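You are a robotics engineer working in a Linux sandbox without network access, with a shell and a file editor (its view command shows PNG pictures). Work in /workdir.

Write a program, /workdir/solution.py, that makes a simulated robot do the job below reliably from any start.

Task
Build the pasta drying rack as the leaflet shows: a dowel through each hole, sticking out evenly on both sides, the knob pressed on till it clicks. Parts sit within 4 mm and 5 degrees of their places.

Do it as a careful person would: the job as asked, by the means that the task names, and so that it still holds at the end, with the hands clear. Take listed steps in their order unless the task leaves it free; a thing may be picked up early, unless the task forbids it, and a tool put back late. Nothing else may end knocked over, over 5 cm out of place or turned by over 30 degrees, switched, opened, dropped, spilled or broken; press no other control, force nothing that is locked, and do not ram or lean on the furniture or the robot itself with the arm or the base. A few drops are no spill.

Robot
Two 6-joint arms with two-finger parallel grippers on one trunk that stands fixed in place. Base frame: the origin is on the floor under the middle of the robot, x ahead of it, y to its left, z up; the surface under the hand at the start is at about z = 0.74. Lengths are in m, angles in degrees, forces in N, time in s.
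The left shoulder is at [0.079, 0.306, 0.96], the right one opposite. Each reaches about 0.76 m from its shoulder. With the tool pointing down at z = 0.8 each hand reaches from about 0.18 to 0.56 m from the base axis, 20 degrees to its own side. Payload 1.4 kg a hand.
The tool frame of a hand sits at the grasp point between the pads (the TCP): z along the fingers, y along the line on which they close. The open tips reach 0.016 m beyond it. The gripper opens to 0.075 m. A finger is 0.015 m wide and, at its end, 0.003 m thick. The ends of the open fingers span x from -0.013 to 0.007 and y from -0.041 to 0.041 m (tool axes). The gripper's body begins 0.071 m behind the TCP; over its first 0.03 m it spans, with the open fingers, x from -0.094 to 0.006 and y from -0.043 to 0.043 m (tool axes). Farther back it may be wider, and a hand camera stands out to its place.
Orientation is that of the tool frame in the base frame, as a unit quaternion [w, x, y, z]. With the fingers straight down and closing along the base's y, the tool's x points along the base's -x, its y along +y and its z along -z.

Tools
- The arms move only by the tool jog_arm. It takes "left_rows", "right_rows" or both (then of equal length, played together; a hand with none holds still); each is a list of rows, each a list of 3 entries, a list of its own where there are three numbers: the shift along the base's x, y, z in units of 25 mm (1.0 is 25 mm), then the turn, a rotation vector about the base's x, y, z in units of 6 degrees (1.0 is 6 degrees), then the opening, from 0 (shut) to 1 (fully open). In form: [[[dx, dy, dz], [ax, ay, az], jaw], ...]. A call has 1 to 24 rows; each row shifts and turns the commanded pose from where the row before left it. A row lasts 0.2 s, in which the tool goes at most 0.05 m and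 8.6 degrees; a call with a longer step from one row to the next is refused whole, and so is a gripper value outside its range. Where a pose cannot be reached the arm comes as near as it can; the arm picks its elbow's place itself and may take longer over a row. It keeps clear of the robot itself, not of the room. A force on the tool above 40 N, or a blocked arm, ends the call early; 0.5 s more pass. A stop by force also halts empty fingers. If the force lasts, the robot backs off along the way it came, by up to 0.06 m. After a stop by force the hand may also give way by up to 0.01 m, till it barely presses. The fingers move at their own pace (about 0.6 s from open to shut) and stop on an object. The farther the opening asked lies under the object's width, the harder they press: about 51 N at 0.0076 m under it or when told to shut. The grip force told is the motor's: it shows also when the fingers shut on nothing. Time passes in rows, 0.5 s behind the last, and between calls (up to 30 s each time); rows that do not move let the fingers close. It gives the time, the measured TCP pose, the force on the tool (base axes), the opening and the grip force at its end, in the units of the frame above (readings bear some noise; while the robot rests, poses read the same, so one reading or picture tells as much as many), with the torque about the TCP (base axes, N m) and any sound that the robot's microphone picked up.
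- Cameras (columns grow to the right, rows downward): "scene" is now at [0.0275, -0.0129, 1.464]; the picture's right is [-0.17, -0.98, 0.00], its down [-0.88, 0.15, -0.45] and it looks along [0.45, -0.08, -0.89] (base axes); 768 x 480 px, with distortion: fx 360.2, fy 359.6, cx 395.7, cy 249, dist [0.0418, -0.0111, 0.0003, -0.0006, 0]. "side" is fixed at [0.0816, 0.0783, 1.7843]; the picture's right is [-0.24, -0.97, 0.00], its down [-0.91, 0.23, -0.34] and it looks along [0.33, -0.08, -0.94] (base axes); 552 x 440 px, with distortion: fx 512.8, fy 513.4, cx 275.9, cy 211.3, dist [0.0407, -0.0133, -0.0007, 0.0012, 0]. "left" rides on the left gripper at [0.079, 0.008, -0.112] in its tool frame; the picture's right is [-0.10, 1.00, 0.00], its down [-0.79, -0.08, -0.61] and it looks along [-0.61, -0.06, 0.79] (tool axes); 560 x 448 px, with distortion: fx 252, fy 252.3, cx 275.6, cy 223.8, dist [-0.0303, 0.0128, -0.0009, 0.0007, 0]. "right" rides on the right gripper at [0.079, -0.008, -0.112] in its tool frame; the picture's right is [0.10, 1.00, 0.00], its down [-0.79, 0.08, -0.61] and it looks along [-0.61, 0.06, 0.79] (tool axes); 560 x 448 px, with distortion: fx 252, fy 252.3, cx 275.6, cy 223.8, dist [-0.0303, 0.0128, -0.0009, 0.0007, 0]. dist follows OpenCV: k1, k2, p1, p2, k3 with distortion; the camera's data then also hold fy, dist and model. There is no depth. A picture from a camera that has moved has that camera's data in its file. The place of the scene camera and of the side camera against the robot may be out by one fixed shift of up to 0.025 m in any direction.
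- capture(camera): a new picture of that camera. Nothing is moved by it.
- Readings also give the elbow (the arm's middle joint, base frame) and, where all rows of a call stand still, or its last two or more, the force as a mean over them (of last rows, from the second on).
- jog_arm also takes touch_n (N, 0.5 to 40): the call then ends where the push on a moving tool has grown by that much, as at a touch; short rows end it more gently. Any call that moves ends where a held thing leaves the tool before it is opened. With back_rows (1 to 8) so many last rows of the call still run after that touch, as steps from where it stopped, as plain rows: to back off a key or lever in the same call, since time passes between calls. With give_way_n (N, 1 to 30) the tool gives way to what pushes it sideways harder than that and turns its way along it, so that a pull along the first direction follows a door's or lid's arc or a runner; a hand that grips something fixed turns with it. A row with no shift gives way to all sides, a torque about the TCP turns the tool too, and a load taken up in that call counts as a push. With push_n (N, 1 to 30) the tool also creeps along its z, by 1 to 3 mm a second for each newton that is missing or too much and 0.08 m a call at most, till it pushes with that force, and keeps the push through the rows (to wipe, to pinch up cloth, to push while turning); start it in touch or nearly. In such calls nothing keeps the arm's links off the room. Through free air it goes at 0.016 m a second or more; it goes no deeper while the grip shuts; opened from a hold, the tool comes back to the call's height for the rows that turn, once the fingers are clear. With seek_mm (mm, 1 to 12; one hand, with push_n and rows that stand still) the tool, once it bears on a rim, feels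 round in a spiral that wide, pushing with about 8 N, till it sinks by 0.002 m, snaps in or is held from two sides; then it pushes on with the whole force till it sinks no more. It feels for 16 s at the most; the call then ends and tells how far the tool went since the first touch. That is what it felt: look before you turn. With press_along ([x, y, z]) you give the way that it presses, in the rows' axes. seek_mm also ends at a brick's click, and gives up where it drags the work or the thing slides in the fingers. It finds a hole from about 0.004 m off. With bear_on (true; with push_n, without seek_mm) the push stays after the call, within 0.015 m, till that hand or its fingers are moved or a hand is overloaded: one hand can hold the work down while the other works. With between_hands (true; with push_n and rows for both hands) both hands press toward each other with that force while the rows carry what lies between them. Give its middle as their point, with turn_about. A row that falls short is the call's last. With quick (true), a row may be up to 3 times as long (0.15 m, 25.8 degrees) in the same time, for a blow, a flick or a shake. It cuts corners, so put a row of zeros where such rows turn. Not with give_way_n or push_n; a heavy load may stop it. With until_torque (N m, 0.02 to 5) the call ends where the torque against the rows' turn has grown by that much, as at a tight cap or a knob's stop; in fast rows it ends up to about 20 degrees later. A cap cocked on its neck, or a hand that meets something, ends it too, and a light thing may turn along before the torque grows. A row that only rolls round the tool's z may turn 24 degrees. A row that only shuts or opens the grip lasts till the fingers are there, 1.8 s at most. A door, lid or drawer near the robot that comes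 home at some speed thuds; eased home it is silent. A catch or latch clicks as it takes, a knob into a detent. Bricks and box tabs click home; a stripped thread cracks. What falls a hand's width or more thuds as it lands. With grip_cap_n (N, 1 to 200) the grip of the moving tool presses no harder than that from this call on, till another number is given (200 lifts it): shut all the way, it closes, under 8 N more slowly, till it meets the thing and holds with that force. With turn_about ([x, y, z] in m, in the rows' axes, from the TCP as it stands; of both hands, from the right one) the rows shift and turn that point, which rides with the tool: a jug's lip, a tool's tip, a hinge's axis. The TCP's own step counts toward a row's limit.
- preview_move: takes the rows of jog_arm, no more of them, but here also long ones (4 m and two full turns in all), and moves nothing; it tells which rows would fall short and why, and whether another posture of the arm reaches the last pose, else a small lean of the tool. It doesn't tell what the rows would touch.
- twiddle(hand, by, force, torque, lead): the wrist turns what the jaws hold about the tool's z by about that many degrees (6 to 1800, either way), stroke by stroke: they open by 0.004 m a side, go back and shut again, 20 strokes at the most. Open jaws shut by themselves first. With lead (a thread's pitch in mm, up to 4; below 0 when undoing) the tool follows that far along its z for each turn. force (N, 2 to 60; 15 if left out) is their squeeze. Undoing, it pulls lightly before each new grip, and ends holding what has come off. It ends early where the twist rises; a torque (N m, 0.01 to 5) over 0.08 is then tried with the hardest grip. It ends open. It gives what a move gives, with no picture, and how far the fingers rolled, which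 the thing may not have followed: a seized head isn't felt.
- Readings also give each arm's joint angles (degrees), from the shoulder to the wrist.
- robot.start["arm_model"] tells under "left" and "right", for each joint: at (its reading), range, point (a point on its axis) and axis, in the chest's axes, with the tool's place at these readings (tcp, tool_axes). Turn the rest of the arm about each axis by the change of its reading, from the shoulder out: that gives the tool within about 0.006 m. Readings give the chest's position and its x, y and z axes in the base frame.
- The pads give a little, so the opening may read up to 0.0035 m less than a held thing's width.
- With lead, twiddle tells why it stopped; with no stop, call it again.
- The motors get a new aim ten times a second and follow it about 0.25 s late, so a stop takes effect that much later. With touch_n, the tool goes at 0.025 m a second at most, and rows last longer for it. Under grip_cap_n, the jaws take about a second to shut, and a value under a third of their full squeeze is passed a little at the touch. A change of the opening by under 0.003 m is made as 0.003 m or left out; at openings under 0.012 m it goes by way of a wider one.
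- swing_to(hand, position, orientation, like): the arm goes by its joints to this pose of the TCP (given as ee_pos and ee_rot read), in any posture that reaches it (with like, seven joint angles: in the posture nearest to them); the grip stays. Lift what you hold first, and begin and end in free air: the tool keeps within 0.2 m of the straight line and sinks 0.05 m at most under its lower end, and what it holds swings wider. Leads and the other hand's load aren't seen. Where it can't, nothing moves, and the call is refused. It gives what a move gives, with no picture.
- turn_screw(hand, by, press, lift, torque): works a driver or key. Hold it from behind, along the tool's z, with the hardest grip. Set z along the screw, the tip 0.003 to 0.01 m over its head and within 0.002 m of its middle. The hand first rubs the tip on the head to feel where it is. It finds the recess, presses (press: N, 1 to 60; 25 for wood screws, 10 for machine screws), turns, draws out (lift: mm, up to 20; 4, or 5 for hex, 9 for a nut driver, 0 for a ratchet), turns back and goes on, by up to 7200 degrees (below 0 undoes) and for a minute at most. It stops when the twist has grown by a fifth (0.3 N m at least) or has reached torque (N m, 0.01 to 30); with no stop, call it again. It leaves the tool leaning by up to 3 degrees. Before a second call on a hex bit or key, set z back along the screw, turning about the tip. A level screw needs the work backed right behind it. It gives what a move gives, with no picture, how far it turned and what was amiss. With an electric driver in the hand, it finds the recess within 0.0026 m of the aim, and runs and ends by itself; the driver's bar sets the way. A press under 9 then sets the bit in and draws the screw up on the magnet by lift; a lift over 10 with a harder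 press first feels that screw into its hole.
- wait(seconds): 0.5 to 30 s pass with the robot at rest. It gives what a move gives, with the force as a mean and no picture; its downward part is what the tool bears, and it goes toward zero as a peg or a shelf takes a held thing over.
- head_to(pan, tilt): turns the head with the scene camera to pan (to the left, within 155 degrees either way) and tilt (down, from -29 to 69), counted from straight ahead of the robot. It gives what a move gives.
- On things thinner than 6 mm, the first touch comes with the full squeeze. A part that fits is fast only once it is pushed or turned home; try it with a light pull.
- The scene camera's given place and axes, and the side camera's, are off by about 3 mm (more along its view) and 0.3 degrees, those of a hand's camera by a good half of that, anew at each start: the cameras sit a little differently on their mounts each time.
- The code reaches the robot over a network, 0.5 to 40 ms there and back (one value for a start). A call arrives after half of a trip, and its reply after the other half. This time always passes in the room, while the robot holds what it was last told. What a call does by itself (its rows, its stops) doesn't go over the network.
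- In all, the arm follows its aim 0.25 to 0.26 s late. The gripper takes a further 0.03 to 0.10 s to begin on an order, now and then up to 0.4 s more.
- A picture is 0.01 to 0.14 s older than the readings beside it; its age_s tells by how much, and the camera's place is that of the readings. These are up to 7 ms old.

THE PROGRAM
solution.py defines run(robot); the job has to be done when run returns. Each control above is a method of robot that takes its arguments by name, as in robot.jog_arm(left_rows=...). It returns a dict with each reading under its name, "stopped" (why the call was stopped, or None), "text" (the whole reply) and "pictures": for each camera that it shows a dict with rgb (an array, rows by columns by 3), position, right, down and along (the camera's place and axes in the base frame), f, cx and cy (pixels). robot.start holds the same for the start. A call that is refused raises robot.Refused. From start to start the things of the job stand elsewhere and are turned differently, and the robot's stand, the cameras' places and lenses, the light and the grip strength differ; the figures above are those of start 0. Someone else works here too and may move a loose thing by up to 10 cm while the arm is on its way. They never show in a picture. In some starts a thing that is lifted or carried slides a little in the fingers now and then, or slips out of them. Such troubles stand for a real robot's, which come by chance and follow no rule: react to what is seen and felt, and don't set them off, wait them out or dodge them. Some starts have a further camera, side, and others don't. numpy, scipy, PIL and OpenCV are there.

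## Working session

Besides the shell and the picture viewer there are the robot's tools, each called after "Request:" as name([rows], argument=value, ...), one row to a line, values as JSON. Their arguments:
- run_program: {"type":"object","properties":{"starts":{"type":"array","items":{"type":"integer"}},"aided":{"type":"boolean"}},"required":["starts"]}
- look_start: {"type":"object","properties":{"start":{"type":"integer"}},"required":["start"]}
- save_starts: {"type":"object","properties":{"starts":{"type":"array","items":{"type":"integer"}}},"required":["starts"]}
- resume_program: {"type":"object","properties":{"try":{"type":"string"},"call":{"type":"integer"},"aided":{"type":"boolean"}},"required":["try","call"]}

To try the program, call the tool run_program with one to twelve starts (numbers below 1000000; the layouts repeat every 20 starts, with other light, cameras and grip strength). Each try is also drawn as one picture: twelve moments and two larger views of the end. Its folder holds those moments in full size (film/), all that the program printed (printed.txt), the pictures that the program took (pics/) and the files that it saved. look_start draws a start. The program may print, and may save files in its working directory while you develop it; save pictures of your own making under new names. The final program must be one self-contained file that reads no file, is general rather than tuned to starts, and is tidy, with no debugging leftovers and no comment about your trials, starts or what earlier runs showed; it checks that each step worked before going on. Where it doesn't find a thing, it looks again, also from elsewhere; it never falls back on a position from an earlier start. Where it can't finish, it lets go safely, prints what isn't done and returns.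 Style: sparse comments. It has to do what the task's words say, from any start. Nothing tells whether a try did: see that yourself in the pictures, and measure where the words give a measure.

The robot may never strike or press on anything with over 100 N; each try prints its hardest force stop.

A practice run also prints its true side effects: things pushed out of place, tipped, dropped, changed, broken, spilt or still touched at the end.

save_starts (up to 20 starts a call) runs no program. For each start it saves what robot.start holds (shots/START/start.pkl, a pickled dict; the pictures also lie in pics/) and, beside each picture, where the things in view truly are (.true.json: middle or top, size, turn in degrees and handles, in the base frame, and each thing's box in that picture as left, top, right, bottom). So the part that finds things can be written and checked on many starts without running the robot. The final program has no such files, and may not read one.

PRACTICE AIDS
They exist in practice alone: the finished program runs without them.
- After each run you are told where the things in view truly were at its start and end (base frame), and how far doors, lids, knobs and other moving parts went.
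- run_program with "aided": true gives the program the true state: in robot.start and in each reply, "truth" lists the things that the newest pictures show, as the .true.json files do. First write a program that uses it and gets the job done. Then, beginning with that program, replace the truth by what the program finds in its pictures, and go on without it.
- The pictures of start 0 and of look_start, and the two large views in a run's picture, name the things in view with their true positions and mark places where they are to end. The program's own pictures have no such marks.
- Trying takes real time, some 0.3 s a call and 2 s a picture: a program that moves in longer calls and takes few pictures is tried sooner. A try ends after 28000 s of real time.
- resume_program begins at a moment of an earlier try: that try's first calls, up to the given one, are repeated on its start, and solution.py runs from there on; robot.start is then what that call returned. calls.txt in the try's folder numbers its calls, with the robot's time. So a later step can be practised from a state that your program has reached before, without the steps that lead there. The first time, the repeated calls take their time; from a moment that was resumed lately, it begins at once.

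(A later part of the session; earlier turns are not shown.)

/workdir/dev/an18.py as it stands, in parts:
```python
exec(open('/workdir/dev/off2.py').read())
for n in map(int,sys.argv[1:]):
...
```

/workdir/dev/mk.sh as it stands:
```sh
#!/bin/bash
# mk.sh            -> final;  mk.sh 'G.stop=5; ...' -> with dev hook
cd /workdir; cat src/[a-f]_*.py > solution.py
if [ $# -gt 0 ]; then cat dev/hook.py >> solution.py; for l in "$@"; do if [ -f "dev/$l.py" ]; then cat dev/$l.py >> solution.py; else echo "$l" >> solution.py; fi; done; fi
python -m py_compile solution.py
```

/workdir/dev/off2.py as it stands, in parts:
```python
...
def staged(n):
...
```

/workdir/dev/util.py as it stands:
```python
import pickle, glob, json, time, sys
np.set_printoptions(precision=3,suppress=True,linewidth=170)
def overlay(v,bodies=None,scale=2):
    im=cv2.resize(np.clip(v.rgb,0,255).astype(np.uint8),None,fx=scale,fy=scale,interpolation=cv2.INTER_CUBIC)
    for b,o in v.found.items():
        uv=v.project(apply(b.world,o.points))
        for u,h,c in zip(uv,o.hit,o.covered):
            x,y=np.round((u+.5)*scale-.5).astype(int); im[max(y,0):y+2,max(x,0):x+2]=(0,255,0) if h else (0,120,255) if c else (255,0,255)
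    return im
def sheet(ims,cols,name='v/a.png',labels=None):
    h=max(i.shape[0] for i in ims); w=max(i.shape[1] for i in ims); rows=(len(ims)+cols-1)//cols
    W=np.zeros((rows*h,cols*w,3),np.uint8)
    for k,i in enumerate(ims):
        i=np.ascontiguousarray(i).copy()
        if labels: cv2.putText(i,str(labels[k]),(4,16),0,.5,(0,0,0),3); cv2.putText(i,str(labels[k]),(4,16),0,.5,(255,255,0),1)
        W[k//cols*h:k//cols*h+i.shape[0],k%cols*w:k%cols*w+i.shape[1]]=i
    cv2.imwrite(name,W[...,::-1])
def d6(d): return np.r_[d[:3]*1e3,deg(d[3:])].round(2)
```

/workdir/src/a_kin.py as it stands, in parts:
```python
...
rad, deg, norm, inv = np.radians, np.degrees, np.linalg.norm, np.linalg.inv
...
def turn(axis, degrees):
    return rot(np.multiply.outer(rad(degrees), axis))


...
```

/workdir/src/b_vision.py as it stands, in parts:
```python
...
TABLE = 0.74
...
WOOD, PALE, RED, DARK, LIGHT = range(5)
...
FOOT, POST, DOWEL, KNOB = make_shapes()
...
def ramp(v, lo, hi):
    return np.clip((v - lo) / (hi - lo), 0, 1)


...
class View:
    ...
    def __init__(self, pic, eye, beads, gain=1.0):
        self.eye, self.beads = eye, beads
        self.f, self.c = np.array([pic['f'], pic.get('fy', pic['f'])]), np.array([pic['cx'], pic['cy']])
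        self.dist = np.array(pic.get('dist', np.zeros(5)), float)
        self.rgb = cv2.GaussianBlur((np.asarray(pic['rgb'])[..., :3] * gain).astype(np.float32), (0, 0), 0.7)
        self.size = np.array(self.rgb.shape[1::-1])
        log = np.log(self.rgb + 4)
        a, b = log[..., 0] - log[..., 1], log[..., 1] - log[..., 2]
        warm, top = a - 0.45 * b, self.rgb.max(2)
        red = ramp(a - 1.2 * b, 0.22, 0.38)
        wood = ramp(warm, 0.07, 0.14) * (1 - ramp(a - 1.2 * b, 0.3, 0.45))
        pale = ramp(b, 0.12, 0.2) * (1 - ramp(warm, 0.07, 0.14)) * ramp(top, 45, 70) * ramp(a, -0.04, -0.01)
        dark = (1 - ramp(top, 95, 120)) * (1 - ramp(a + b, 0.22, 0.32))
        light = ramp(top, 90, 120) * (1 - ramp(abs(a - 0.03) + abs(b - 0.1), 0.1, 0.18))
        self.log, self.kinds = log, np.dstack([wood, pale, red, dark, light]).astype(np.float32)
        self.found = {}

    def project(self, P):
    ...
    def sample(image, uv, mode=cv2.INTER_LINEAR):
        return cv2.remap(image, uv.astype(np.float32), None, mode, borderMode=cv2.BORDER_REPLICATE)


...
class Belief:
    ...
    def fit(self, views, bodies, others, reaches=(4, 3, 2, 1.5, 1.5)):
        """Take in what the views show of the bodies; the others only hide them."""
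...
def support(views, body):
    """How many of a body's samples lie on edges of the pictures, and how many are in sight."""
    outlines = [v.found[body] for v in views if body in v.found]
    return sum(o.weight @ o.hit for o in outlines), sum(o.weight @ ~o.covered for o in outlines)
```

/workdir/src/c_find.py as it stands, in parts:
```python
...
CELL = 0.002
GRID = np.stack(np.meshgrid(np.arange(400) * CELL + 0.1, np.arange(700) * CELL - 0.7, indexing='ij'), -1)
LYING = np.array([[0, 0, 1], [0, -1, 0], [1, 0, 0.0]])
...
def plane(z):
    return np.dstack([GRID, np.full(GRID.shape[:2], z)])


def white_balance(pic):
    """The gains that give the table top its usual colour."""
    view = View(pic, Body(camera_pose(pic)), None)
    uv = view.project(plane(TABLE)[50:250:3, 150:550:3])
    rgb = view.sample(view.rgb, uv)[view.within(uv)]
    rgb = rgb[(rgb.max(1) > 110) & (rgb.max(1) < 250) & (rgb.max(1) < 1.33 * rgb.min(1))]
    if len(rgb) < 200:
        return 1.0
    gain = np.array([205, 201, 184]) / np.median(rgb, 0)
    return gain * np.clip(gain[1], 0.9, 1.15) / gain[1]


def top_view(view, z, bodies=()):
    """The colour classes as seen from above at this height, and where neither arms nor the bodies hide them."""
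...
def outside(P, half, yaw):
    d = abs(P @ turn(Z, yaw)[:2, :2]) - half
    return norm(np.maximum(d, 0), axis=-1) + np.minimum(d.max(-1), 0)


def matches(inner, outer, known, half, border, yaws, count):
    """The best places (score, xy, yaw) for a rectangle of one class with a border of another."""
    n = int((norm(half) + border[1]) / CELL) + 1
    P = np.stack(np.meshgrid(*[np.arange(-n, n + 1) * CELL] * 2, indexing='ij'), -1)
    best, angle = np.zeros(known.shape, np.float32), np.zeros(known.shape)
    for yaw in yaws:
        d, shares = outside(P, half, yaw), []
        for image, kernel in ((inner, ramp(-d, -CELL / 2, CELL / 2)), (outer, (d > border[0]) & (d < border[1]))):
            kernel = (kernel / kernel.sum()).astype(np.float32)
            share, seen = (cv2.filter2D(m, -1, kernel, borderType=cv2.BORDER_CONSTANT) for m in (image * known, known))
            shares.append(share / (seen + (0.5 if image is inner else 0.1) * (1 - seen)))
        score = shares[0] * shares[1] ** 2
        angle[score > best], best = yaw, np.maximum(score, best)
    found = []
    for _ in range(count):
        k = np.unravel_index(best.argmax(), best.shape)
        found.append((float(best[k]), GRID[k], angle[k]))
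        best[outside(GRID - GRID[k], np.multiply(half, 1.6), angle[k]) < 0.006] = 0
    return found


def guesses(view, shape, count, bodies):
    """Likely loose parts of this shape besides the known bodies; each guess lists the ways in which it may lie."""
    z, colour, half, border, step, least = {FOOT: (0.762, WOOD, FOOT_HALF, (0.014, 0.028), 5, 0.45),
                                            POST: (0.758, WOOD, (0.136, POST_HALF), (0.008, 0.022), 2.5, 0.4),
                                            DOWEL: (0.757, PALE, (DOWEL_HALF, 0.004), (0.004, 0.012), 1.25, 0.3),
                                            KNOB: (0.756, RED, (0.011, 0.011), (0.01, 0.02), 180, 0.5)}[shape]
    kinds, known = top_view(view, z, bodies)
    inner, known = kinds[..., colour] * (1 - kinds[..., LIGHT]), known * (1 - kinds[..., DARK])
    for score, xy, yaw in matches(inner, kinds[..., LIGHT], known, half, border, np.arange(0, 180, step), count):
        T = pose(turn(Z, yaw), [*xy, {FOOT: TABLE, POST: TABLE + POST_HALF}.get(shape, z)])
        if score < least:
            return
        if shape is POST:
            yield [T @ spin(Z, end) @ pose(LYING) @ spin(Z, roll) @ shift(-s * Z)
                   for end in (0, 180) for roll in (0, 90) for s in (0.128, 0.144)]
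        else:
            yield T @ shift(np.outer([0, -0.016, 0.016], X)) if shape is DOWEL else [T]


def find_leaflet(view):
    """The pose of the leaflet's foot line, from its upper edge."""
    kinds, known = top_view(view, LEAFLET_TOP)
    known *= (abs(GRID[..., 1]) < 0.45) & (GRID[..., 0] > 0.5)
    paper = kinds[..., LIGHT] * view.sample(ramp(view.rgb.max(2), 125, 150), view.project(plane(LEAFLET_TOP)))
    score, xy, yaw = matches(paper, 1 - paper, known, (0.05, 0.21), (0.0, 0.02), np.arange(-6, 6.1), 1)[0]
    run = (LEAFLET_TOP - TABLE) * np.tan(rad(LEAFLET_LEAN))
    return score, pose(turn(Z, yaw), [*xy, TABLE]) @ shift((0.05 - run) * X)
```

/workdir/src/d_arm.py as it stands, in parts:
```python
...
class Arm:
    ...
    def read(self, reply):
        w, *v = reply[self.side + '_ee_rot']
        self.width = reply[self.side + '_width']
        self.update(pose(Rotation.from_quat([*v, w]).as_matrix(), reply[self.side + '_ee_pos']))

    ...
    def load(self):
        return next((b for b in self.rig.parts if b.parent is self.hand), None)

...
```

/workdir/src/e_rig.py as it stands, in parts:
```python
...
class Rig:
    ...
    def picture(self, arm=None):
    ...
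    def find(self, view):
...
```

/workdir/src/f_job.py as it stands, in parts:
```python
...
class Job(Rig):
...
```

Request:
run_program(starts=[0,1,2,3,4,5,6,7,9,10], aided=true)

```text
start 0: the program ran to its end; ended at 8 s after 5 calls; force stops 0; side effects: none; picture: runs/025_start0/film.png
truly, at the start (base frame, m): rack foot middle [0.379, -0.183, 0.755], turned -179.0 degrees; rack post middle [0.394, -0.006, 0.754], turned -82.0 degrees; long dowel middle [0.431, 0.195, 0.757], turned -5.0 degrees; long dowel middle [0.427, 0.155, 0.757], turned -5.0 degrees; long dowel middle [0.377, -0.31, 0.757], turned -7.0 degrees; long dowel middle [0.372, -0.35, 0.757], turned -7.0 degrees; long dowel middle [0.424, 0.115, 0.757], turned -5.0 degrees; long dowel middle [0.421, 0.077, 0.757], turned -5.0 degrees; long dowel middle [0.367, -0.39, 0.757], turned -7.0 degrees; long dowel middle [0.362, -0.428, 0.757], turned -7.0 degrees; red knob middle [0.277, -0.078, 0.756], turned -175.0 degrees; short peppermint stick middle [0.32, 0.412, 0.769], turned -90.0 degrees; gingerbread man middle [0.295, 0.468, 0.778], turned -90.0 degrees; short peppermint stick middle [0.37, 0.412, 0.769], turned -90.0 degrees; fir tree cookie middle [0.345, 0.468, 0.779], turned -90.0 degrees; surfboard cookie middle [0.395, 0.468, 0.783], turned -90.0 degrees
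truly, at the end (base frame, m): rack foot middle [0.379, -0.183, 0.755], turned -179.0 degrees; rack post middle [0.394, -0.006, 0.754], turned -82.0 degrees; long dowel middle [0.431, 0.195, 0.757], turned -5.0 degrees; long dowel middle [0.427, 0.155, 0.757], turned -5.0 degrees; long dowel middle [0.377, -0.31, 0.757], turned -7.0 degrees; long dowel middle [0.372, -0.35, 0.757], turned -7.0 degrees; long dowel middle [0.424, 0.115, 0.757], turned -5.0 degrees; long dowel middle [0.421, 0.077, 0.757], turned -5.0 degrees; long dowel middle [0.367, -0.39, 0.757], turned -7.0 degrees; long dowel middle [0.362, -0.428, 0.757], turned -7.0 degrees; red knob middle [0.277, -0.078, 0.756], turned -175.0 degrees; gingerbread man middle [0.295, 0.468, 0.778], turned -90.0 degrees; fir tree cookie middle [0.345, 0.468, 0.779], turned -90.0 degrees; short peppermint stick middle [0.32, 0.412, 0.769], turned -90.0 degrees; cookie rack middle [0.345, 0.45, 0.747], turned -90.0 degrees; surfboard cookie middle [0.395, 0.468, 0.783], turned -90.0 degrees

start 1: the program ran to its end; ended at 10 s after 5 calls; force stops 0; side effects: none; picture: runs/025_start1/film.png
truly, at the start (base frame, m): rack foot middle [0.405, -0.09, 0.755], turned -105.0 degrees; rack post middle [0.339, 0.059, 0.754], turned -86.0 degrees; long dowel middle [0.332, 0.248, 0.757], turned 0.0 degrees; long dowel middle [0.333, 0.208, 0.757], turned 0.0 degrees; long dowel middle [0.353, -0.245, 0.757], turned -1.0 degrees; long dowel middle [0.352, -0.285, 0.757], turned -1.0 degrees; long dowel middle [0.333, 0.168, 0.757], turned 0.0 degrees; long dowel middle [0.333, 0.129, 0.757], turned 0.0 degrees; long dowel middle [0.352, -0.325, 0.757], turned -1.0 degrees; long dowel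 middle [0.351, -0.364, 0.757], turned -1.0 degrees; red knob middle [0.249, -0.128, 0.756], turned -98.0 degrees; dowel rest middle [0.333, 0.188, 0.748], turned -90.0 degrees; dowel rest middle [0.352, -0.304, 0.748], turned -91.0 degrees; leaflet middle [0.634, -0.038, 0.873], turned -92.0 degrees; long peppermint stick middle [0.465, 0.346, 0.758], turned -90.0 degrees
truly, at the end (base frame, m): rack foot middle [0.405, -0.09, 0.755], turned -105.0 degrees; rack post middle [0.339, 0.059, 0.754], turned -86.0 degrees; long dowel middle [0.332, 0.248, 0.757], turned 0.0 degrees; long dowel middle [0.333, 0.208, 0.757], turned 0.0 degrees; long dowel middle [0.353, -0.245, 0.757], turned -1.0 degrees; long dowel middle [0.352, -0.285, 0.757], turned -1.0 degrees; long dowel middle [0.333, 0.168, 0.757], turned 0.0 degrees; long dowel middle [0.333, 0.129, 0.757], turned 0.0 degrees; long dowel middle [0.352, -0.325, 0.757], turned -1.0 degrees; long dowel middle [0.351, -0.364, 0.757], turned -1.0 degrees; red knob middle [0.249, -0.128, 0.756], turned -98.0 degrees; gingerbread man middle [0.245, 0.518, 0.778], turned -90.0 degrees; short peppermint stick middle [0.27, 0.462, 0.769], turned -90.0 degrees; fir tree cookie middle [0.295, 0.518, 0.779], turned -90.0 degrees; short peppermint stick middle [0.32, 0.462, 0.769], turned -90.0 degrees; surfboard cookie middle [0.345, 0.518, 0.783], turned -90.0 degrees

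start 2: the program ran to its end; ended at 10 s after 5 calls; force stops 0; side effects: none; picture: runs/025_start2/film.png
truly, at the start (base frame, m): rack foot middle [0.26, -0.149, 0.755], turned -175.0 degrees; rack post middle [0.327, -0.03, 0.754], turned -91.0 degrees; long dowel middle [0.297, 0.177, 0.757], turned -2.0 degrees; long dowel middle [0.295, 0.137, 0.757], turned -2.0 degrees; long dowel middle [0.287, -0.33, 0.757], turned -5.0 degrees; long dowel middle [0.284, -0.37, 0.757], turned -5.0 degrees; long dowel middle [0.293, 0.097, 0.757], turned -2.0 degrees; long dowel middle [0.292, 0.058, 0.757], turned -2.0 degrees; long dowel middle [0.281, -0.41, 0.757], turned -5.0 degrees; long dowel middle [0.278, -0.449, 0.757], turned -5.0 degrees; red knob middle [0.396, -0.23, 0.756], turned 64.0 degrees; dowel rest middle [0.283, -0.389, 0.748], turned -95.0 degrees; dowel rest middle [0.294, 0.118, 0.748], turned -92.0 degrees; long peppermint stick middle [0.415, 0.246, 0.758], turned -90.0 degrees; leaflet middle [0.585, -0.16, 0.873], turned -91.0 degrees; short peppermint stick middle [0.27, 0.362, 0.769], turned -90.0 degrees
truly, at the end (base frame, m): rack foot middle [0.26, -0.149, 0.755], turned -175.0 degrees; rack post middle [0.327, -0.03, 0.754], turned -91.0 degrees; long dowel middle [0.297, 0.177, 0.757], turned -2.0 degrees; long dowel middle [0.295, 0.137, 0.757], turned -2.0 degrees; long dowel middle [0.287, -0.33, 0.757], turned -5.0 degrees; long dowel middle [0.284, -0.37, 0.757], turned -5.0 degrees; long dowel middle [0.293, 0.097, 0.757], turned -2.0 degrees; long dowel middle [0.292, 0.058, 0.757], turned -2.0 degrees; long dowel middle [0.281, -0.41, 0.757], turned -5.0 degrees; long dowel middle [0.278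, -0.449, 0.757], turned -5.0 degrees; red knob middle [0.396, -0.23, 0.756], turned 64.0 degrees; gingerbread man middle [0.195, 0.418, 0.778], turned -90.0 degrees; fir tree cookie middle [0.245, 0.418, 0.779], turned -90.0 degrees; surfboard cookie middle [0.295, 0.418, 0.783], turned -90.0 degrees; short peppermint stick middle [0.22, 0.362, 0.769], turned -90.0 degrees; cookie rack middle [0.245, 0.4, 0.747], turned -90.0 degrees

start 3: the program ran to its end; ended at 10 s after 5 calls; force stops 0; side effects: none; picture: runs/025_start3/film.png
truly, at the start (base frame, m): rack foot middle [0.301, -0.052, 0.755], turned 84.0 degrees; rack post middle [0.351, 0.07, 0.754], turned -90.0 degrees; long dowel middle [0.338, 0.28, 0.757], turned 5.0 degrees; long dowel middle [0.341, 0.24, 0.757], turned 5.0 degrees; long dowel middle [0.323, -0.192, 0.757], turned 10.0 degrees; long dowel middle [0.331, -0.231, 0.757], turned 10.0 degrees; long dowel middle [0.345, 0.2, 0.757], turned 5.0 degrees; long dowel middle [0.349, 0.162, 0.757], turned 5.0 degrees; long dowel middle [0.338, -0.27, 0.757], turned 10.0 degrees; long dowel middle [0.345, -0.309, 0.757], turned 10.0 degrees; red knob middle [0.459, -0.069, 0.756], turned -160.0 degrees; dowel rest middle [0.343, 0.221, 0.748], turned -85.0 degrees; dowel rest middle [0.334, -0.25, 0.748], turned -80.0 degrees; long peppermint stick middle [0.465, 0.346, 0.758], turned -90.0 degrees; leaflet middle [0.623, -0.073, 0.873], turned -89.0 degrees; short peppermint stick middle [0.32, 0.462, 0.769], turned -90.0 degrees
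truly, at the end (base frame, m): rack foot middle [0.301, -0.052, 0.755], turned 84.0 degrees; rack post middle [0.351, 0.07, 0.754], turned -90.0 degrees; long dowel middle [0.338, 0.28, 0.757], turned 5.0 degrees; long dowel middle [0.341, 0.24, 0.757], turned 5.0 degrees; long dowel middle [0.323, -0.192, 0.757], turned 10.0 degrees; long dowel middle [0.331, -0.231, 0.757], turned 10.0 degrees; long dowel middle [0.345, 0.2, 0.757], turned 5.0 degrees; long dowel middle [0.349, 0.162, 0.757], turned 5.0 degrees; long dowel middle [0.338, -0.27, 0.757], turned 10.0 degrees; long dowel middle [0.345, -0.309, 0.757], turned 10.0 degrees; red knob middle [0.459, -0.069, 0.756], turned -160.0 degrees; gingerbread man middle [0.245, 0.518, 0.778], turned -90.0 degrees; short peppermint stick middle [0.27, 0.462, 0.769], turned -90.0 degrees; fir tree cookie middle [0.295, 0.518, 0.779], turned -90.0 degrees; short peppermint stick middle [0.32, 0.462, 0.769], turned -90.0 degrees; surfboard cookie middle [0.345, 0.518, 0.783], turned -90.0 degrees

start 4: the program ran to its end; ended at 10 s after 5 calls; force stops 0; side effects: none; picture: runs/025_start4/film.png
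truly, at the start (base frame, m): rack foot middle [0.353, -0.007, 0.755], turned -102.0 degrees; rack post middle [0.314, 0.12, 0.754], turned -90.0 degrees; long dowel middle [0.307, 0.329, 0.757], turned 2.0 degrees; long dowel middle [0.308, 0.289, 0.757], turned 2.0 degrees; long dowel middle [0.287, -0.18, 0.757], turned -4.0 degrees; long dowel middle [0.284, -0.22, 0.757], turned -4.0 degrees; long dowel middle [0.309, 0.249, 0.757], turned 2.0 degrees; long dowel middle [0.311, 0.21, 0.757], turned 2.0 degrees; long dowel middle [0.281, -0.26, 0.757], turned -4.0 degrees; long dowel middle [0.278, -0.298, 0.757], turned -4.0 degrees; red knob middle [0.222, -0.118, 0.756], turned 59.0 degrees; dowel rest middle [0.283, -0.239, 0.748], turned -94.0 degrees; dowel rest middle [0.309, 0.27, 0.748], turned -88.0 degrees; leaflet middle [0.583, -0.133, 0.873], turned -92.0 degrees; long peppermint stick middle [0.415, 0.396, 0.758], turned -90.0 degrees; gingerbread roof middle [0.415, 0.481, 0.755], turned -90.0 degrees
truly, at the end (base frame, m): rack foot middle [0.353, -0.007, 0.755], turned -102.0 degrees; rack post middle [0.314, 0.12, 0.754], turned -90.0 degrees; long dowel middle [0.307, 0.329, 0.757], turned 2.0 degrees; long dowel middle [0.308, 0.289, 0.757], turned 2.0 degrees; long dowel middle [0.287, -0.18, 0.757], turned -4.0 degrees; long dowel middle [0.284, -0.22, 0.757], turned -4.0 degrees; long dowel middle [0.309, 0.249, 0.757], turned 2.0 degrees; long dowel middle [0.311, 0.21, 0.757], turned 2.0 degrees; long dowel middle [0.281, -0.26, 0.757], turned -4.0 degrees; long dowel middle [0.278, -0.298, 0.757], turned -4.0 degrees; red knob middle [0.222, -0.118, 0.756], turned 59.0 degrees; short peppermint stick middle [0.22, 0.512,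 0.769], turned -90.0 degrees; short peppermint stick middle [0.27, 0.512, 0.769], turned -90.0 degrees; gingerbread man middle [0.195, 0.568, 0.778], turned -90.0 degrees; fir tree cookie middle [0.245, 0.568, 0.779], turned -90.0 degrees; surfboard cookie middle [0.295, 0.568, 0.783], turned -90.0 degrees

start 5: the program ran to its end; ended at 10 s after 5 calls; force stops 0; side effects: none; picture: runs/025_start5/film.png
truly, at the start (base frame, m): rack foot middle [0.368, -0.112, 0.755], turned -90.0 degrees; rack post middle [0.298, 0.03, 0.754], turned -91.0 degrees; long dowel middle [0.269, 0.208, 0.757], turned 5.0 degrees; long dowel middle [0.272, 0.168, 0.757], turned 5.0 degrees; long dowel middle [0.319, -0.316, 0.757], turned -1.0 degrees; long dowel middle [0.319, -0.356, 0.757], turned -1.0 degrees; long dowel middle [0.276, 0.128, 0.757], turned 5.0 degrees; long dowel middle [0.28, 0.089, 0.757], turned 5.0 degrees; long dowel middle [0.318, -0.396, 0.757], turned -1.0 degrees; long dowel middle [0.317, -0.435, 0.757], turned -1.0 degrees; red knob middle [0.269, -0.143, 0.756], turned 103.0 degrees; dowel rest middle [0.274, 0.148, 0.748], turned -85.0 degrees; dowel rest middle [0.318, -0.375, 0.748], turned -91.0 degrees; long peppermint stick middle [0.415, 0.296, 0.758], turned -90.0 degrees; leaflet middle [0.581, -0.101, 0.873], turned -87.0 degrees; short peppermint stick middle [0.27, 0.412, 0.769], turned -90.0 degrees
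truly, at the end (base frame, m): rack foot middle [0.368, -0.112, 0.755], turned -90.0 degrees; rack post middle [0.298, 0.03, 0.754], turned -91.0 degrees; long dowel middle [0.269, 0.208, 0.757], turned 5.0 degrees; long dowel middle [0.272, 0.168, 0.757], turned 5.0 degrees; long dowel middle [0.319, -0.316, 0.757], turned -1.0 degrees; long dowel middle [0.319, -0.356, 0.757], turned -1.0 degrees; long dowel middle [0.276, 0.128, 0.757], turned 5.0 degrees; long dowel middle [0.28, 0.089, 0.757], turned 5.0 degrees; long dowel middle [0.318, -0.396, 0.757], turned -1.0 degrees; long dowel middle [0.317, -0.435, 0.757], turned -1.0 degrees; red knob middle [0.269, -0.143, 0.756], turned 103.0 degrees; gingerbread man middle [0.195, 0.468, 0.778], turned -90.0 degrees; fir tree cookie middle [0.245, 0.468, 0.779], turned -90.0 degrees; surfboard cookie middle [0.295, 0.468, 0.783], turned -90.0 degrees; short peppermint stick middle [0.22, 0.412, 0.769], turned -90.0 degrees; short peppermint stick middle [0.27, 0.412, 0.769], turned -90.0 degrees

start 6: the program ran to its end; ended at 10 s after 5 calls; force stops 0; side effects: none; picture: runs/025_start6/film.png
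truly, at the start (base frame, m): rack foot middle [0.382, -0.107, 0.755], turned -85.0 degrees; rack post middle [0.354, 0.026, 0.754], turned -93.0 degrees; long dowel middle [0.359, 0.215, 0.757], turned 3.0 degrees; long dowel middle [0.362, 0.175, 0.757], turned 3.0 degrees; long dowel middle [0.327, -0.285, 0.757], turned -6.0 degrees; long dowel middle [0.323, -0.324, 0.757], turned -6.0 degrees; long dowel middle [0.364, 0.135, 0.757], turned 3.0 degrees; long dowel middle [0.367, 0.096, 0.757], turned 3.0 degrees; long dowel middle [0.319, -0.364, 0.757], turned -6.0 degrees; long dowel middle [0.314, -0.403, 0.757], turned -6.0 degrees; red knob middle [0.259, -0.117, 0.756], turned 31.0 degrees; dowel rest middle [0.321, -0.344, 0.748], turned -96.0 degrees; dowel rest middle [0.363, 0.155, 0.748], turned -87.0 degrees; leaflet middle [0.624, -0.123, 0.873], turned -89.0 degrees; long peppermint stick middle [0.465, 0.296, 0.758], turned -90.0 degrees; short peppermint stick middle [0.27, 0.412, 0.769], turned -90.0 degrees
truly, at the end (base frame, m): rack foot middle [0.382, -0.107, 0.755], turned -85.0 degrees; rack post middle [0.354, 0.026, 0.754], turned -93.0 degrees; long dowel middle [0.359, 0.215, 0.757], turned 3.0 degrees; long dowel middle [0.362, 0.175, 0.757], turned 3.0 degrees; long dowel middle [0.327, -0.285, 0.757], turned -6.0 degrees; long dowel middle [0.323, -0.324, 0.757], turned -6.0 degrees; long dowel middle [0.364, 0.135, 0.757], turned 3.0 degrees; long dowel middle [0.367, 0.096, 0.757], turned 3.0 degrees; long dowel middle [0.319, -0.364, 0.757], turned -6.0 degrees; long dowel middle [0.314, -0.403, 0.757], turned -6.0 degrees; red knob middle [0.259, -0.117, 0.756], turned 31.0 degrees; gingerbread man middle [0.245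, 0.468, 0.778], turned -90.0 degrees; fir tree cookie middle [0.295, 0.468, 0.779], turned -90.0 degrees; short peppermint stick middle [0.27, 0.412, 0.769], turned -90.0 degrees; surfboard cookie middle [0.345, 0.468, 0.783], turned -90.0 degrees; short peppermint stick middle [0.32, 0.412, 0.769], turned -90.0 degrees

start 7: the program ran to its end; ended at 10 s after 5 calls; force stops 0; side effects: none; picture: runs/025_start7/film.png
truly, at the start (base frame, m): rack foot middle [0.282, -0.006, 0.755], turned -84.0 degrees; rack post middle [0.298, 0.127, 0.754], turned -93.0 degrees; long dowel middle [0.272, 0.334, 0.757], turned 5.0 degrees; long dowel middle [0.275, 0.294, 0.757], turned 5.0 degrees; long dowel middle [0.322, -0.209, 0.757], turned 5.0 degrees; long dowel middle [0.325, -0.249, 0.757], turned 5.0 degrees; long dowel middle [0.278, 0.254, 0.757], turned 5.0 degrees; long dowel middle [0.282, 0.215, 0.757], turned 5.0 degrees; long dowel middle [0.328, -0.289, 0.757], turned 5.0 degrees; long dowel middle [0.331, -0.328, 0.757], turned 5.0 degrees; red knob middle [0.326, -0.149, 0.756], turned -175.0 degrees; dowel rest middle [0.277, 0.275, 0.748], turned -85.0 degrees; dowel rest middle [0.327, -0.268, 0.748], turned -85.0 degrees; leaflet middle [0.579, 0.045, 0.873], turned -93.0 degrees; long peppermint stick middle [0.415, 0.396, 0.758], turned -90.0 degrees; gingerbread roof middle [0.415, 0.481, 0.755], turned -90.0 degrees
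truly, at the end (base frame, m): rack foot middle [0.282, -0.006, 0.755], turned -84.0 degrees; rack post middle [0.298, 0.127, 0.754], turned -93.0 degrees; long dowel middle [0.272, 0.334, 0.757], turned 5.0 degrees; long dowel middle [0.275, 0.294, 0.757], turned 5.0 degrees; long dowel middle [0.322, -0.209, 0.757], turned 5.0 degrees; long dowel middle [0.325, -0.249, 0.757], turned 5.0 degrees; long dowel middle [0.278, 0.254, 0.757], turned 5.0 degrees; long dowel middle [0.282, 0.215, 0.757], turned 5.0 degrees; long dowel middle [0.328, -0.289, 0.757], turned 5.0 degrees; long dowel middle [0.331, -0.328, 0.757], turned 5.0 degrees; red knob middle [0.326, -0.149, 0.756], turned -175.0 degrees; short peppermint stick middle [0.22, 0.512, 0.769], turned -90.0 degrees; short peppermint stick middle [0.27, 0.512, 0.769], turned -90.0 degrees; gingerbread man middle [0.195, 0.568, 0.778], turned -90.0 degrees; fir tree cookie middle [0.245, 0.568, 0.779], turned -90.0 degrees; surfboard cookie middle [0.295, 0.568, 0.783], turned -90.0 degrees

start 9: the program ran to its end; ended at 9 s after 5 calls; force stops 0; side effects: none; picture: runs/025_start9/film.png
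truly, at the start (base frame, m): rack foot middle [0.558, -0.061, 0.755], turned -127.0 degrees; rack post middle [0.493, 0.107, 0.754], turned -95.0 degrees; long dowel middle [0.498, 0.319, 0.757], turned 6.0 degrees; long dowel middle [0.502, 0.279, 0.757], turned 6.0 degrees; long dowel middle [0.483, -0.214, 0.757], turned -5.0 degrees; long dowel middle [0.48, -0.254, 0.757], turned -5.0 degrees; long dowel middle [0.506, 0.239, 0.757], turned 6.0 degrees; long dowel middle [0.511, 0.201, 0.757], turned 6.0 degrees; long dowel middle [0.476, -0.294, 0.757], turned -5.0 degrees; long dowel middle [0.472, -0.332, 0.757], turned -5.0 degrees; red knob middle [0.361, -0.004, 0.756], turned -156.0 degrees; gingerbread man middle [0.395, 0.568, 0.778], turned -90.0 degrees; short peppermint stick middle [0.42, 0.512, 0.769], turned -90.0 degrees; fir tree cookie middle [0.445, 0.568, 0.779], turned -90.0 degrees; short peppermint stick middle [0.47, 0.512, 0.769], turned -90.0 degrees; dowel rest middle [0.478, -0.273, 0.748], turned -95.0 degrees
truly, at the end (base frame, m): rack foot middle [0.558, -0.061, 0.755], turned -127.0 degrees; rack post middle [0.493, 0.107, 0.754], turned -95.0 degrees; long dowel middle [0.498, 0.319, 0.757], turned 6.0 degrees; long dowel middle [0.502, 0.279, 0.757], turned 6.0 degrees; long dowel middle [0.483, -0.214, 0.757], turned -5.0 degrees; long dowel middle [0.48, -0.254, 0.757], turned -5.0 degrees; long dowel middle [0.506, 0.239, 0.757], turned 6.0 degrees; long dowel middle [0.511, 0.201, 0.757], turned 6.0 degrees; long dowel middle [0.476, -0.294, 0.757], turned -5.0 degrees; long dowel middle [0.472, -0.332, 0.757], turned -5.0 degrees; red knob middle [0.361, -0.004, 0.756], turned -156.0 degrees; gingerbread man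 middle [0.395, 0.568, 0.778], turned -90.0 degrees; short peppermint stick middle [0.42, 0.512, 0.769], turned -90.0 degrees; fir tree cookie middle [0.445, 0.568, 0.779], turned -90.0 degrees; short peppermint stick middle [0.47, 0.512, 0.769], turned -90.0 degrees; cookie rack middle [0.445, 0.55, 0.747], turned -90.0 degrees

start 10: the program ran to its end; ended at 7 s after 5 calls; force stops 0; side effects: none; picture: runs/025_start10/film.png
truly, at the start (base frame, m): rack foot middle [0.456, -0.109, 0.755], turned -94.0 degrees; rack post middle [0.487, 0.031, 0.754], turned -91.0 degrees; long dowel middle [0.424, 0.222, 0.757], turned 12.0 degrees; long dowel middle [0.433, 0.183, 0.757], turned 12.0 degrees; long dowel middle [0.481, -0.302, 0.757], turned -9.0 degrees; long dowel middle [0.475, -0.342, 0.757], turned -9.0 degrees; long dowel middle [0.441, 0.144, 0.757], turned 12.0 degrees; long dowel middle [0.449, 0.106, 0.757], turned 12.0 degrees; long dowel middle [0.469, -0.381, 0.757], turned -9.0 degrees; long dowel middle [0.462, -0.42, 0.757], turned -9.0 degrees; red knob middle [0.581, -0.126, 0.756], turned -94.0 degrees; gingerbread man middle [0.345, 0.468, 0.778], turned -90.0 degrees; short peppermint stick middle [0.37, 0.412, 0.769], turned -90.0 degrees; fir tree cookie middle [0.395, 0.468, 0.779], turned -90.0 degrees; short peppermint stick middle [0.42, 0.412, 0.769], turned -90.0 degrees; cookie rack middle [0.395, 0.45, 0.747], turned -90.0 degrees
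truly, at the end (base frame, m): rack foot middle [0.456, -0.109, 0.755], turned -94.0 degrees; rack post middle [0.487, 0.031, 0.754], turned -91.0 degrees; long dowel middle [0.424, 0.222, 0.757], turned 12.0 degrees; long dowel middle [0.433, 0.183, 0.757], turned 12.0 degrees; long dowel middle [0.481, -0.302, 0.757], turned -9.0 degrees; long dowel middle [0.475, -0.342, 0.757], turned -9.0 degrees; long dowel middle [0.441, 0.144, 0.757], turned 12.0 degrees; long dowel middle [0.449, 0.106, 0.757], turned 12.0 degrees; long dowel middle [0.469, -0.381, 0.757], turned -9.0 degrees; long dowel middle [0.462, -0.42, 0.757], turned -9.0 degrees; red knob middle [0.581, -0.126, 0.756], turned -94.0 degrees; gingerbread man middle [0.345, 0.468, 0.778], turned -90.0 degrees; short peppermint stick middle [0.37, 0.412, 0.769], turned -90.0 degrees; fir tree cookie middle [0.395, 0.468, 0.779], turned -90.0 degrees; cookie rack middle [0.395, 0.45, 0.747], turned -90.0 degrees; short peppermint stick middle [0.42, 0.412, 0.769], turned -90.0 degrees
```

```bash
cd /workdir; cat >> dev/off2.py <<'E'
class Replay:
    Refused=KeyError
    def __init__(s,f): s.start,s.last,s.cap=pickle.load(open(f,'rb'))
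    def capture(s,camera): return s.cap
def replayed(n):
    r=Replay(glob.glob(f'/workdir/runs/*_start{n}/data.pkl')[-1]); j=Job(r)
    for a in j.arms: a.read(r.last)
    return j
E
cat > /tmp/p.py <<'E'
exec(open('/workdir/dev/off2.py').read())
ims=[]
for n in (0,2,5,9,10,4):
    j=replayed(n); v=j.picture(); kinds,known=top_view(v,.757)
    rgb=v.sample(v.rgb,v.project(plane(.757)))
    k=np.dstack([kinds[...,PALE]*255+kinds[...,WOOD]*128,kinds[...,PALE]*255+kinds[...,LIGHT]*60,kinds[...,LIGHT]*160+kinds[...,DARK]*0+60*known])
    ims+= [np.clip(x[:300][::-1,::-1][:,60:-60],0,255).astype(np.uint8) for x in (rgb,k)]
sheet(ims,4)
E
python /tmp/p.py
```

```text
(no output)
```

View /workdir/v/a.png

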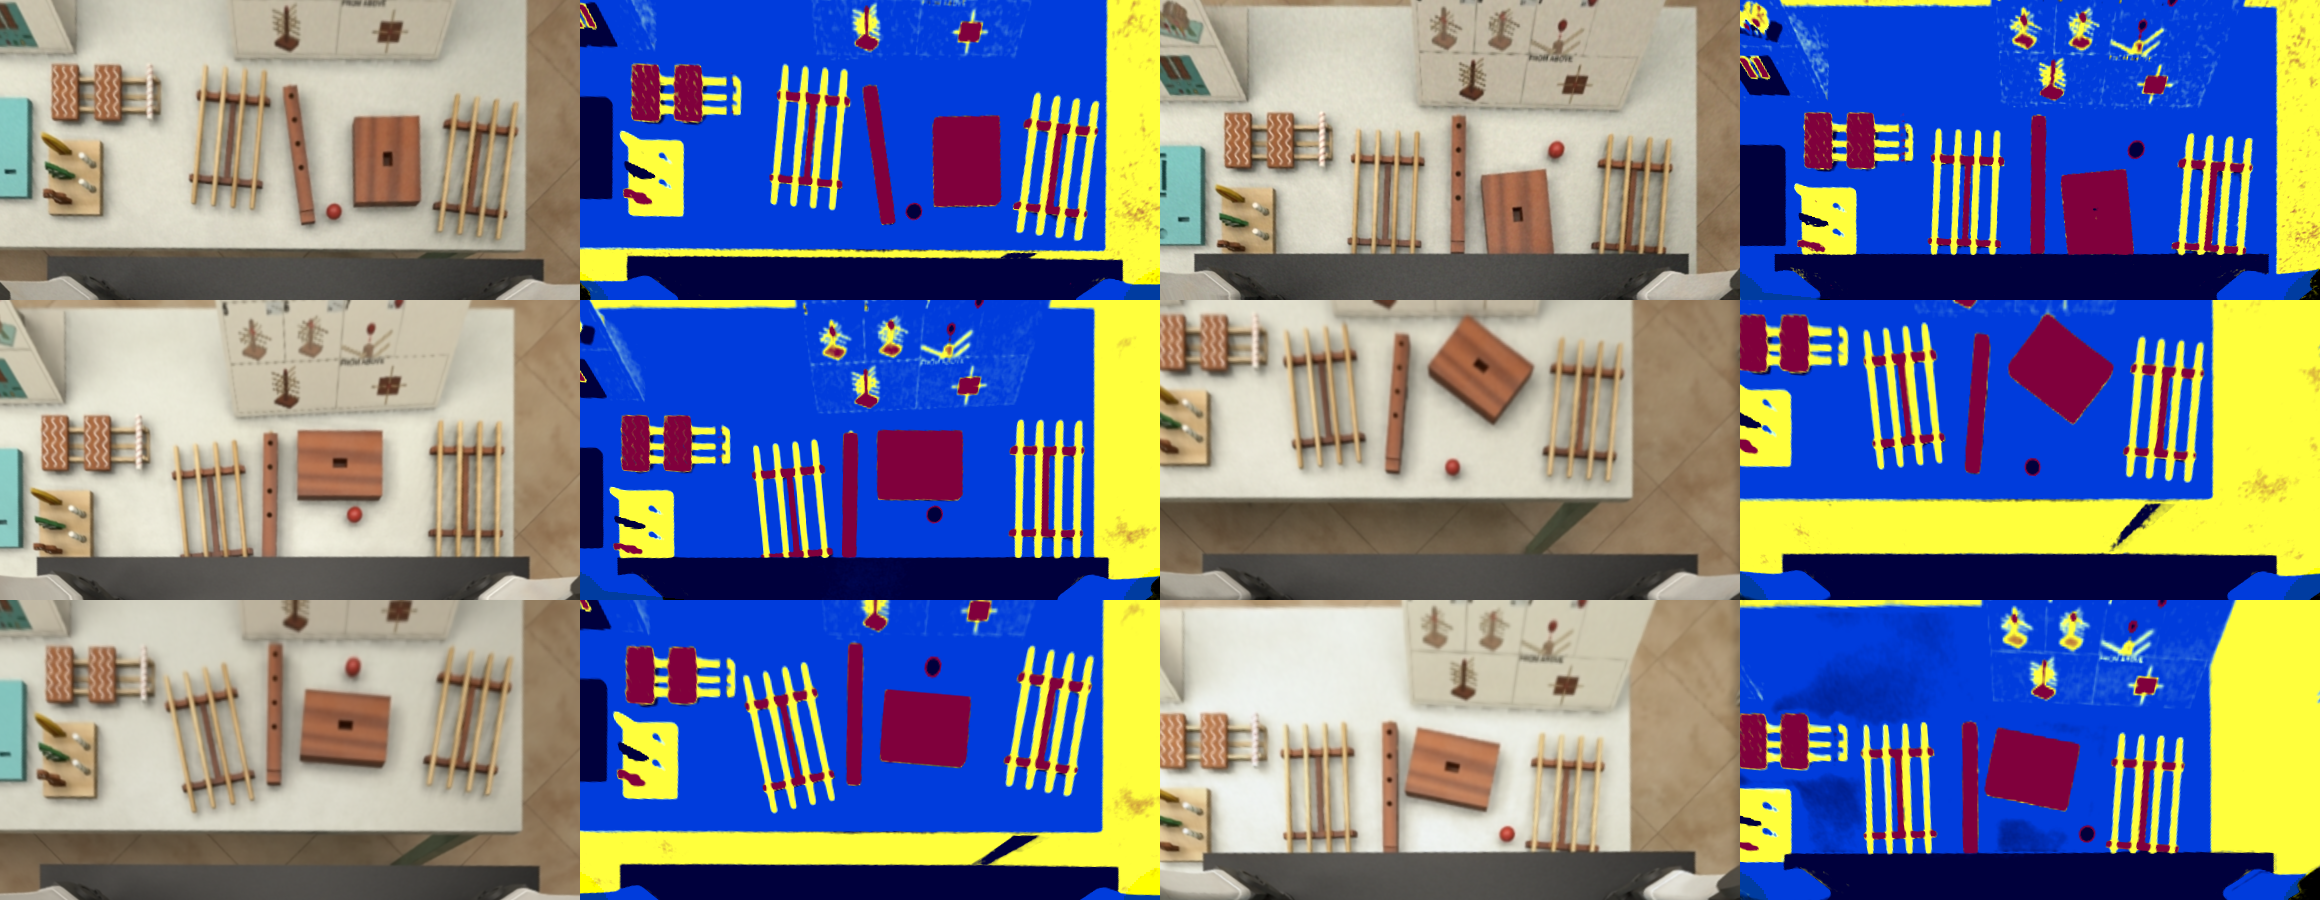

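```bash
cd /workdir; python - <<'E'
p='src/c_find.py'; s=open(p).read()
a=s.index('def matches'); b=s.index('    found = []')
s=s[:a]+'''def matches(inner, outer, known, half, border, yaws, count):
    """The best places (score, xy, yaw) for a rectangle of one class with a border of another on both sides."""
    def share(image, kernel, caution):
        kernel = (kernel / kernel.sum()).astype(np.float32)
        part, seen = (cv2.filter2D(m, -1, kernel, borderType=cv2.BORDER_CONSTANT) for m in (image * known, known))
        return part / (seen + caution * (1 - seen))

    n = int((norm(half) + border[1]) / CELL) + 1
    P = np.stack(np.meshgrid(*[np.arange(-n, n + 1) * CELL] * 2, indexing='ij'), -1)
    best, angle = np.zeros(known.shape, np.float32), np.zeros(known.shape)
    for yaw in yaws:
        d = outside(P, half, yaw)
        side = (d > border[0]) & (d < border[1]) & (P @ turn(Z, yaw)[:2, 1] > 0)
        score = share(inner, ramp(-d, -CELL / 2, CELL / 2), 0.5) * share(outer, side, 0.1) * share(outer, side[::-1, ::-1], 0.1)
        angle[score > best], best = yaw, np.maximum(score, best)
'''+s[b:]
s=s.replace("(0.004, 0.012), 1.25, 0.3)","(0.004, 0.012), 1.5, 0.4)")
s=s.replace("""    for score, xy, yaw in matches(inner, kinds[..., LIGHT], known,""","""    outer = np.maximum(kinds[..., LIGHT], kinds[..., WOOD if shape is DOWEL else LIGHT])
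    for score, xy, yaw in matches(inner, outer, known,""")
s=s.replace("np.arange(400) * CELL + 0.1, np.arange(700) * CELL - 0.7","np.arange(380) * CELL + 0.1, np.arange(600) * CELL - 0.6")
s=s.replace("plane(TABLE)[50:250:3, 150:550:3]","plane(TABLE)[50:250:3, 100:500:3]")
open(p,'w').write(s)
p='src/b_vision.py'; s=open(p).read()
s=s.replace("ramp(abs(a - 0.03) + abs(b - 0.1), 0.1, 0.18)","ramp(abs(a - 0.02) + abs(b - 0.07), 0.11, 0.19)")
open(p,'w').write(s)
E
cat > dev/an19.py <<'E'
exec(open('/workdir/dev/off2.py').read())
_m=matches
def matches(*a):
    r=_m(*a); print(' ',' '.join('%.2f'%x[0] for x in r),end=' |'); return r
for n in map(int,sys.argv[1:]):
    j=replayed(n); v=j.picture(); t=time.time(); print(n,end=''); j.find(v); t=time.time()-t; s=staged(n)
    j.belief.fit([v],j.things,j.things)
    sc,T=_lf(v) if '_lf' in globals() else (0,np.eye(4))
    e=lambda b,c:(b.place-c.place)[:2]*1e3
    o=e(j.foot,s.foot)
    print('\n   %.0fs'%t,'missing',len(j.missing),'foot',o.round(),'post',(e(j.post,s.post)-o).round(),'knob',(e(j.knob,s.knob)-o).round(),'dowels',np.array([min((e(d,c)-o for c in s.dowels),key=norm) for d in j.dowels]).round().astype(int).T.tolist(),
      'sup',[int(100*h/max(w,1)) for h,w in (support([v],b) for b in j.things)],'leaflet %.2f'%sc,T[:2,3],'%.0f'%deg(T[1,0]),s.front,flush=True)
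E
sed -i "s/^FRONT=/_lf=find_leaflet\nFRONT=/" dev/off2.py
(timeout 550 python dev/an19.py 0 1 2 3 4 > /tmp/a.txt 2>&1 &  timeout 550 python dev/an19.py 5 6 7 9 10 > /tmp/b.txt 2>&1; wait); cat /tmp/a.txt /tmp/b.txt
```

```text
0  0.99 0.49 0.19 0.17 |  0.98 0.28 0.27 0.25 |  0.91 0.90 0.89 0.88 0.85 0.85 0.85 0.79 0.32 0.31 0.30 |  0.99 0.40 0.33 0.27 |  0.42 |
   27s missing 0 foot [  0. -10.] post [2. 0.] knob [2. 0.] dowels [[-2, -2, 3, 2, -2, -2, 3, 2], [-1, 0, 0, 1, -1, 0, 0, -1]] sup [95, 100, 100, 76, 74, 87, 81, 76, 63, 63, 88] leaflet 0.42 [ 0.603 -0.094] 0 0.585
1  0.99 0.51 0.25 0.18 |  0.95 0.31 0.28 0.26 |  0.90 0.88 0.88 0.87 0.87 0.86 0.85 0.82 0.29 0.29 0.27 |  0.98 0.27 0.16 0.03 |  0.43 |
   26s missing 0 foot [ 6. 16.] post [ 0. -1.] knob [ 0. -1.] dowels [[-2, 0, 1, -1, 1, 1, 0, -1], [0, 0, 2, -1, -1, -2, -2, 3]] sup [97, 100, 100, 85, 74, 67, 85, 90, 84, 72, 62] leaflet 0.43 [ 0.555 -0.019] -2 0.541
2  0.88 0.49 0.29 0.17 |  0.93 0.30 0.27 0.26 |  0.84 0.83 0.81 0.81 0.81 0.78 0.77 0.76 0.31 0.31 0.30 |  0.99 0.47 0.30 0.30 |  0.45 |
   26s missing 0 foot [11. 15.] post [ 0. -1.] knob [-1.  0.] dowels [[-1, -2, -1, -1, 1, 0, -1, -2], [0, 1, 1, 0, 1, -1, 0, 0]] sup [97, 99, 100, 87, 87, 76, 83, 53, 86, 73, 74] leaflet 0.45 [ 0.503 -0.143] -2 0.492
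3  0.93 0.43 0.30 0.19 |  0.95 0.26 0.25 0.25 |  0.91 0.88 0.88 0.86 0.86 0.84 0.80 0.76 0.29 0.29 0.27 |  0.97 0.22 0.12 0.05 |  0.45 |
   24s missing 0 foot [ 5. -7.] post [1. 1.] knob [2. 1.] dowels [[-2, 2, 1, 3, 2, -5, -2, 1], [0, -2, -2, -2, -3, 1, 2, 4]] sup [100, 100, 100, 83, 89, 95, 86, 93, 82, 89, 85] leaflet 0.45 [ 0.543 -0.081] 2 0.53
4  0.91 0.49 0.27 0.17 |  0.92 0.26 0.26 0.25 |  0.84 0.82 0.81 0.80 0.78 0.76 0.76 0.75 0.32 0.30 0.28 |  0.98 0.26 0.16 0.03 |  0.46 |
   20s missing 0 foot [15.  1.] post [-1. -1.] knob [ 1. -1.] dowels [[-4, -5, -1, -1, -2, 1, 3, 0], [-1, -1, 2, 0, 2, -2, -4, -3]] sup [99, 100, 100, 84, 88, 72, 82, 86, 85, 84, 88] leaflet 0.46 [ 0.511 -0.127] -2 0.49
5  0.95 0.50 0.29 0.18 |  0.88 0.29 0.27 0.25 |  0.89 0.88 0.86 0.86 0.82 0.80 0.77 0.76 0.31 0.31 0.29 |  0.95 0.36 0.25 0.05 |  0.47 |
   27s missing 0 foot [ 3. 13.] post [-1. -2.] knob [-0. -1.] dowels [[-1, 0, 1, 0, -1, -3, 0, -2], [-1, -2, -2, -1, 1, -2, 1, -2]] sup [99, 100, 100, 66, 71, 69, 60, 81, 87, 70, 87] leaflet 0.47 [ 0.493 -0.093] 3 0.488
6  0.98 0.50 0.30 0.18 |  0.97 0.29 0.28 0.27 |  0.92 0.91 0.89 0.88 0.88 0.88 0.85 0.83 0.32 0.30 0.30 |  0.99 0.40 0.28 0.14 |  0.45 |
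   24s missing 0 foot [7. 5.] post [0. 1.] knob [0. 0.] dowels [[0, 0, -1, -2, 0, 1, -1, -1], [-1, 0, 2, 0, -1, -1, 0, 1]] sup [100, 100, 100, 80, 80, 82, 85, 71, 84, 87, 63] leaflet 0.45 [ 0.541 -0.118] 1 0.531
7  0.95 0.47 0.28 0.17 |  0.90 0.30 0.29 0.25 |  0.90 0.89 0.89 0.88 0.81 0.78 0.78 0.77 0.31 0.30 0.28 |  0.98 0.35 0.25 0.05 |  0.46 |
   20s missing 0 foot [6. 6.] post [0. 0.] knob [-0. -1.] dowels [[1, -1, -1, 0, -4, -3, 0, 0], [-3, -2, -2, -2, -1, -2, 1, 2]] sup [98, 100, 100, 86, 85, 86, 72, 88, 90, 63, 84] leaflet 0.46 [0.495 0.053] -3 0.486
9  1.00 0.49 0.20 0.16 |  0.99 0.36 0.26 0.24 |  0.89 0.87 0.87 0.85 0.84 0.81 0.80 0.77 0.29 0.27 0.27 |  0.98 0.04 0.03 0.01 |  0.36 |
   23s missing 0 foot [10. -0.] post [1. 0.] knob [0. 0.] dowels [[1, -1, 3, -2, -2, -1, -2, 1], [1, 2, 3, 0, -1, -2, 0, 4]] sup [94, 100, 100, 80, 76, 70, 78, 83, 76, 86, 81] leaflet 0.36 [0.695 0.03 ] 0 0.68
10  1.00 0.52 0.17 0.16 |  0.96 0.29 0.28 0.26 |  0.91 0.89 0.86 0.85 0.83 0.82 0.80 0.80 0.29 0.28 0.28 |  0.96 0.21 0.08 0.07 |  0.40 |
   23s missing 0 foot [-10.   5.] post [1. 0.] knob [-0.  0.] dowels [[1, 1, -2, -2, 0, -3, 1, -3], [0, -1, 1, 0, 1, 0, -1, 1]] sup [99, 99, 100, 85, 87, 90, 79, 72, 74, 82, 73] leaflet 0.40 [ 0.643 -0.106] 0 0.66
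```

```bash
cd /workdir; sed -i 's/(0.014, 0.028), 5, 0.45)/(0.014, 0.028), 5, 0.52)/; s/shift((0.05 - run) \* X)/shift((0.045 - run) * X)/' src/c_find.py; dev/mk.sh 'G.stop=10'
```

```text
(no output)
```

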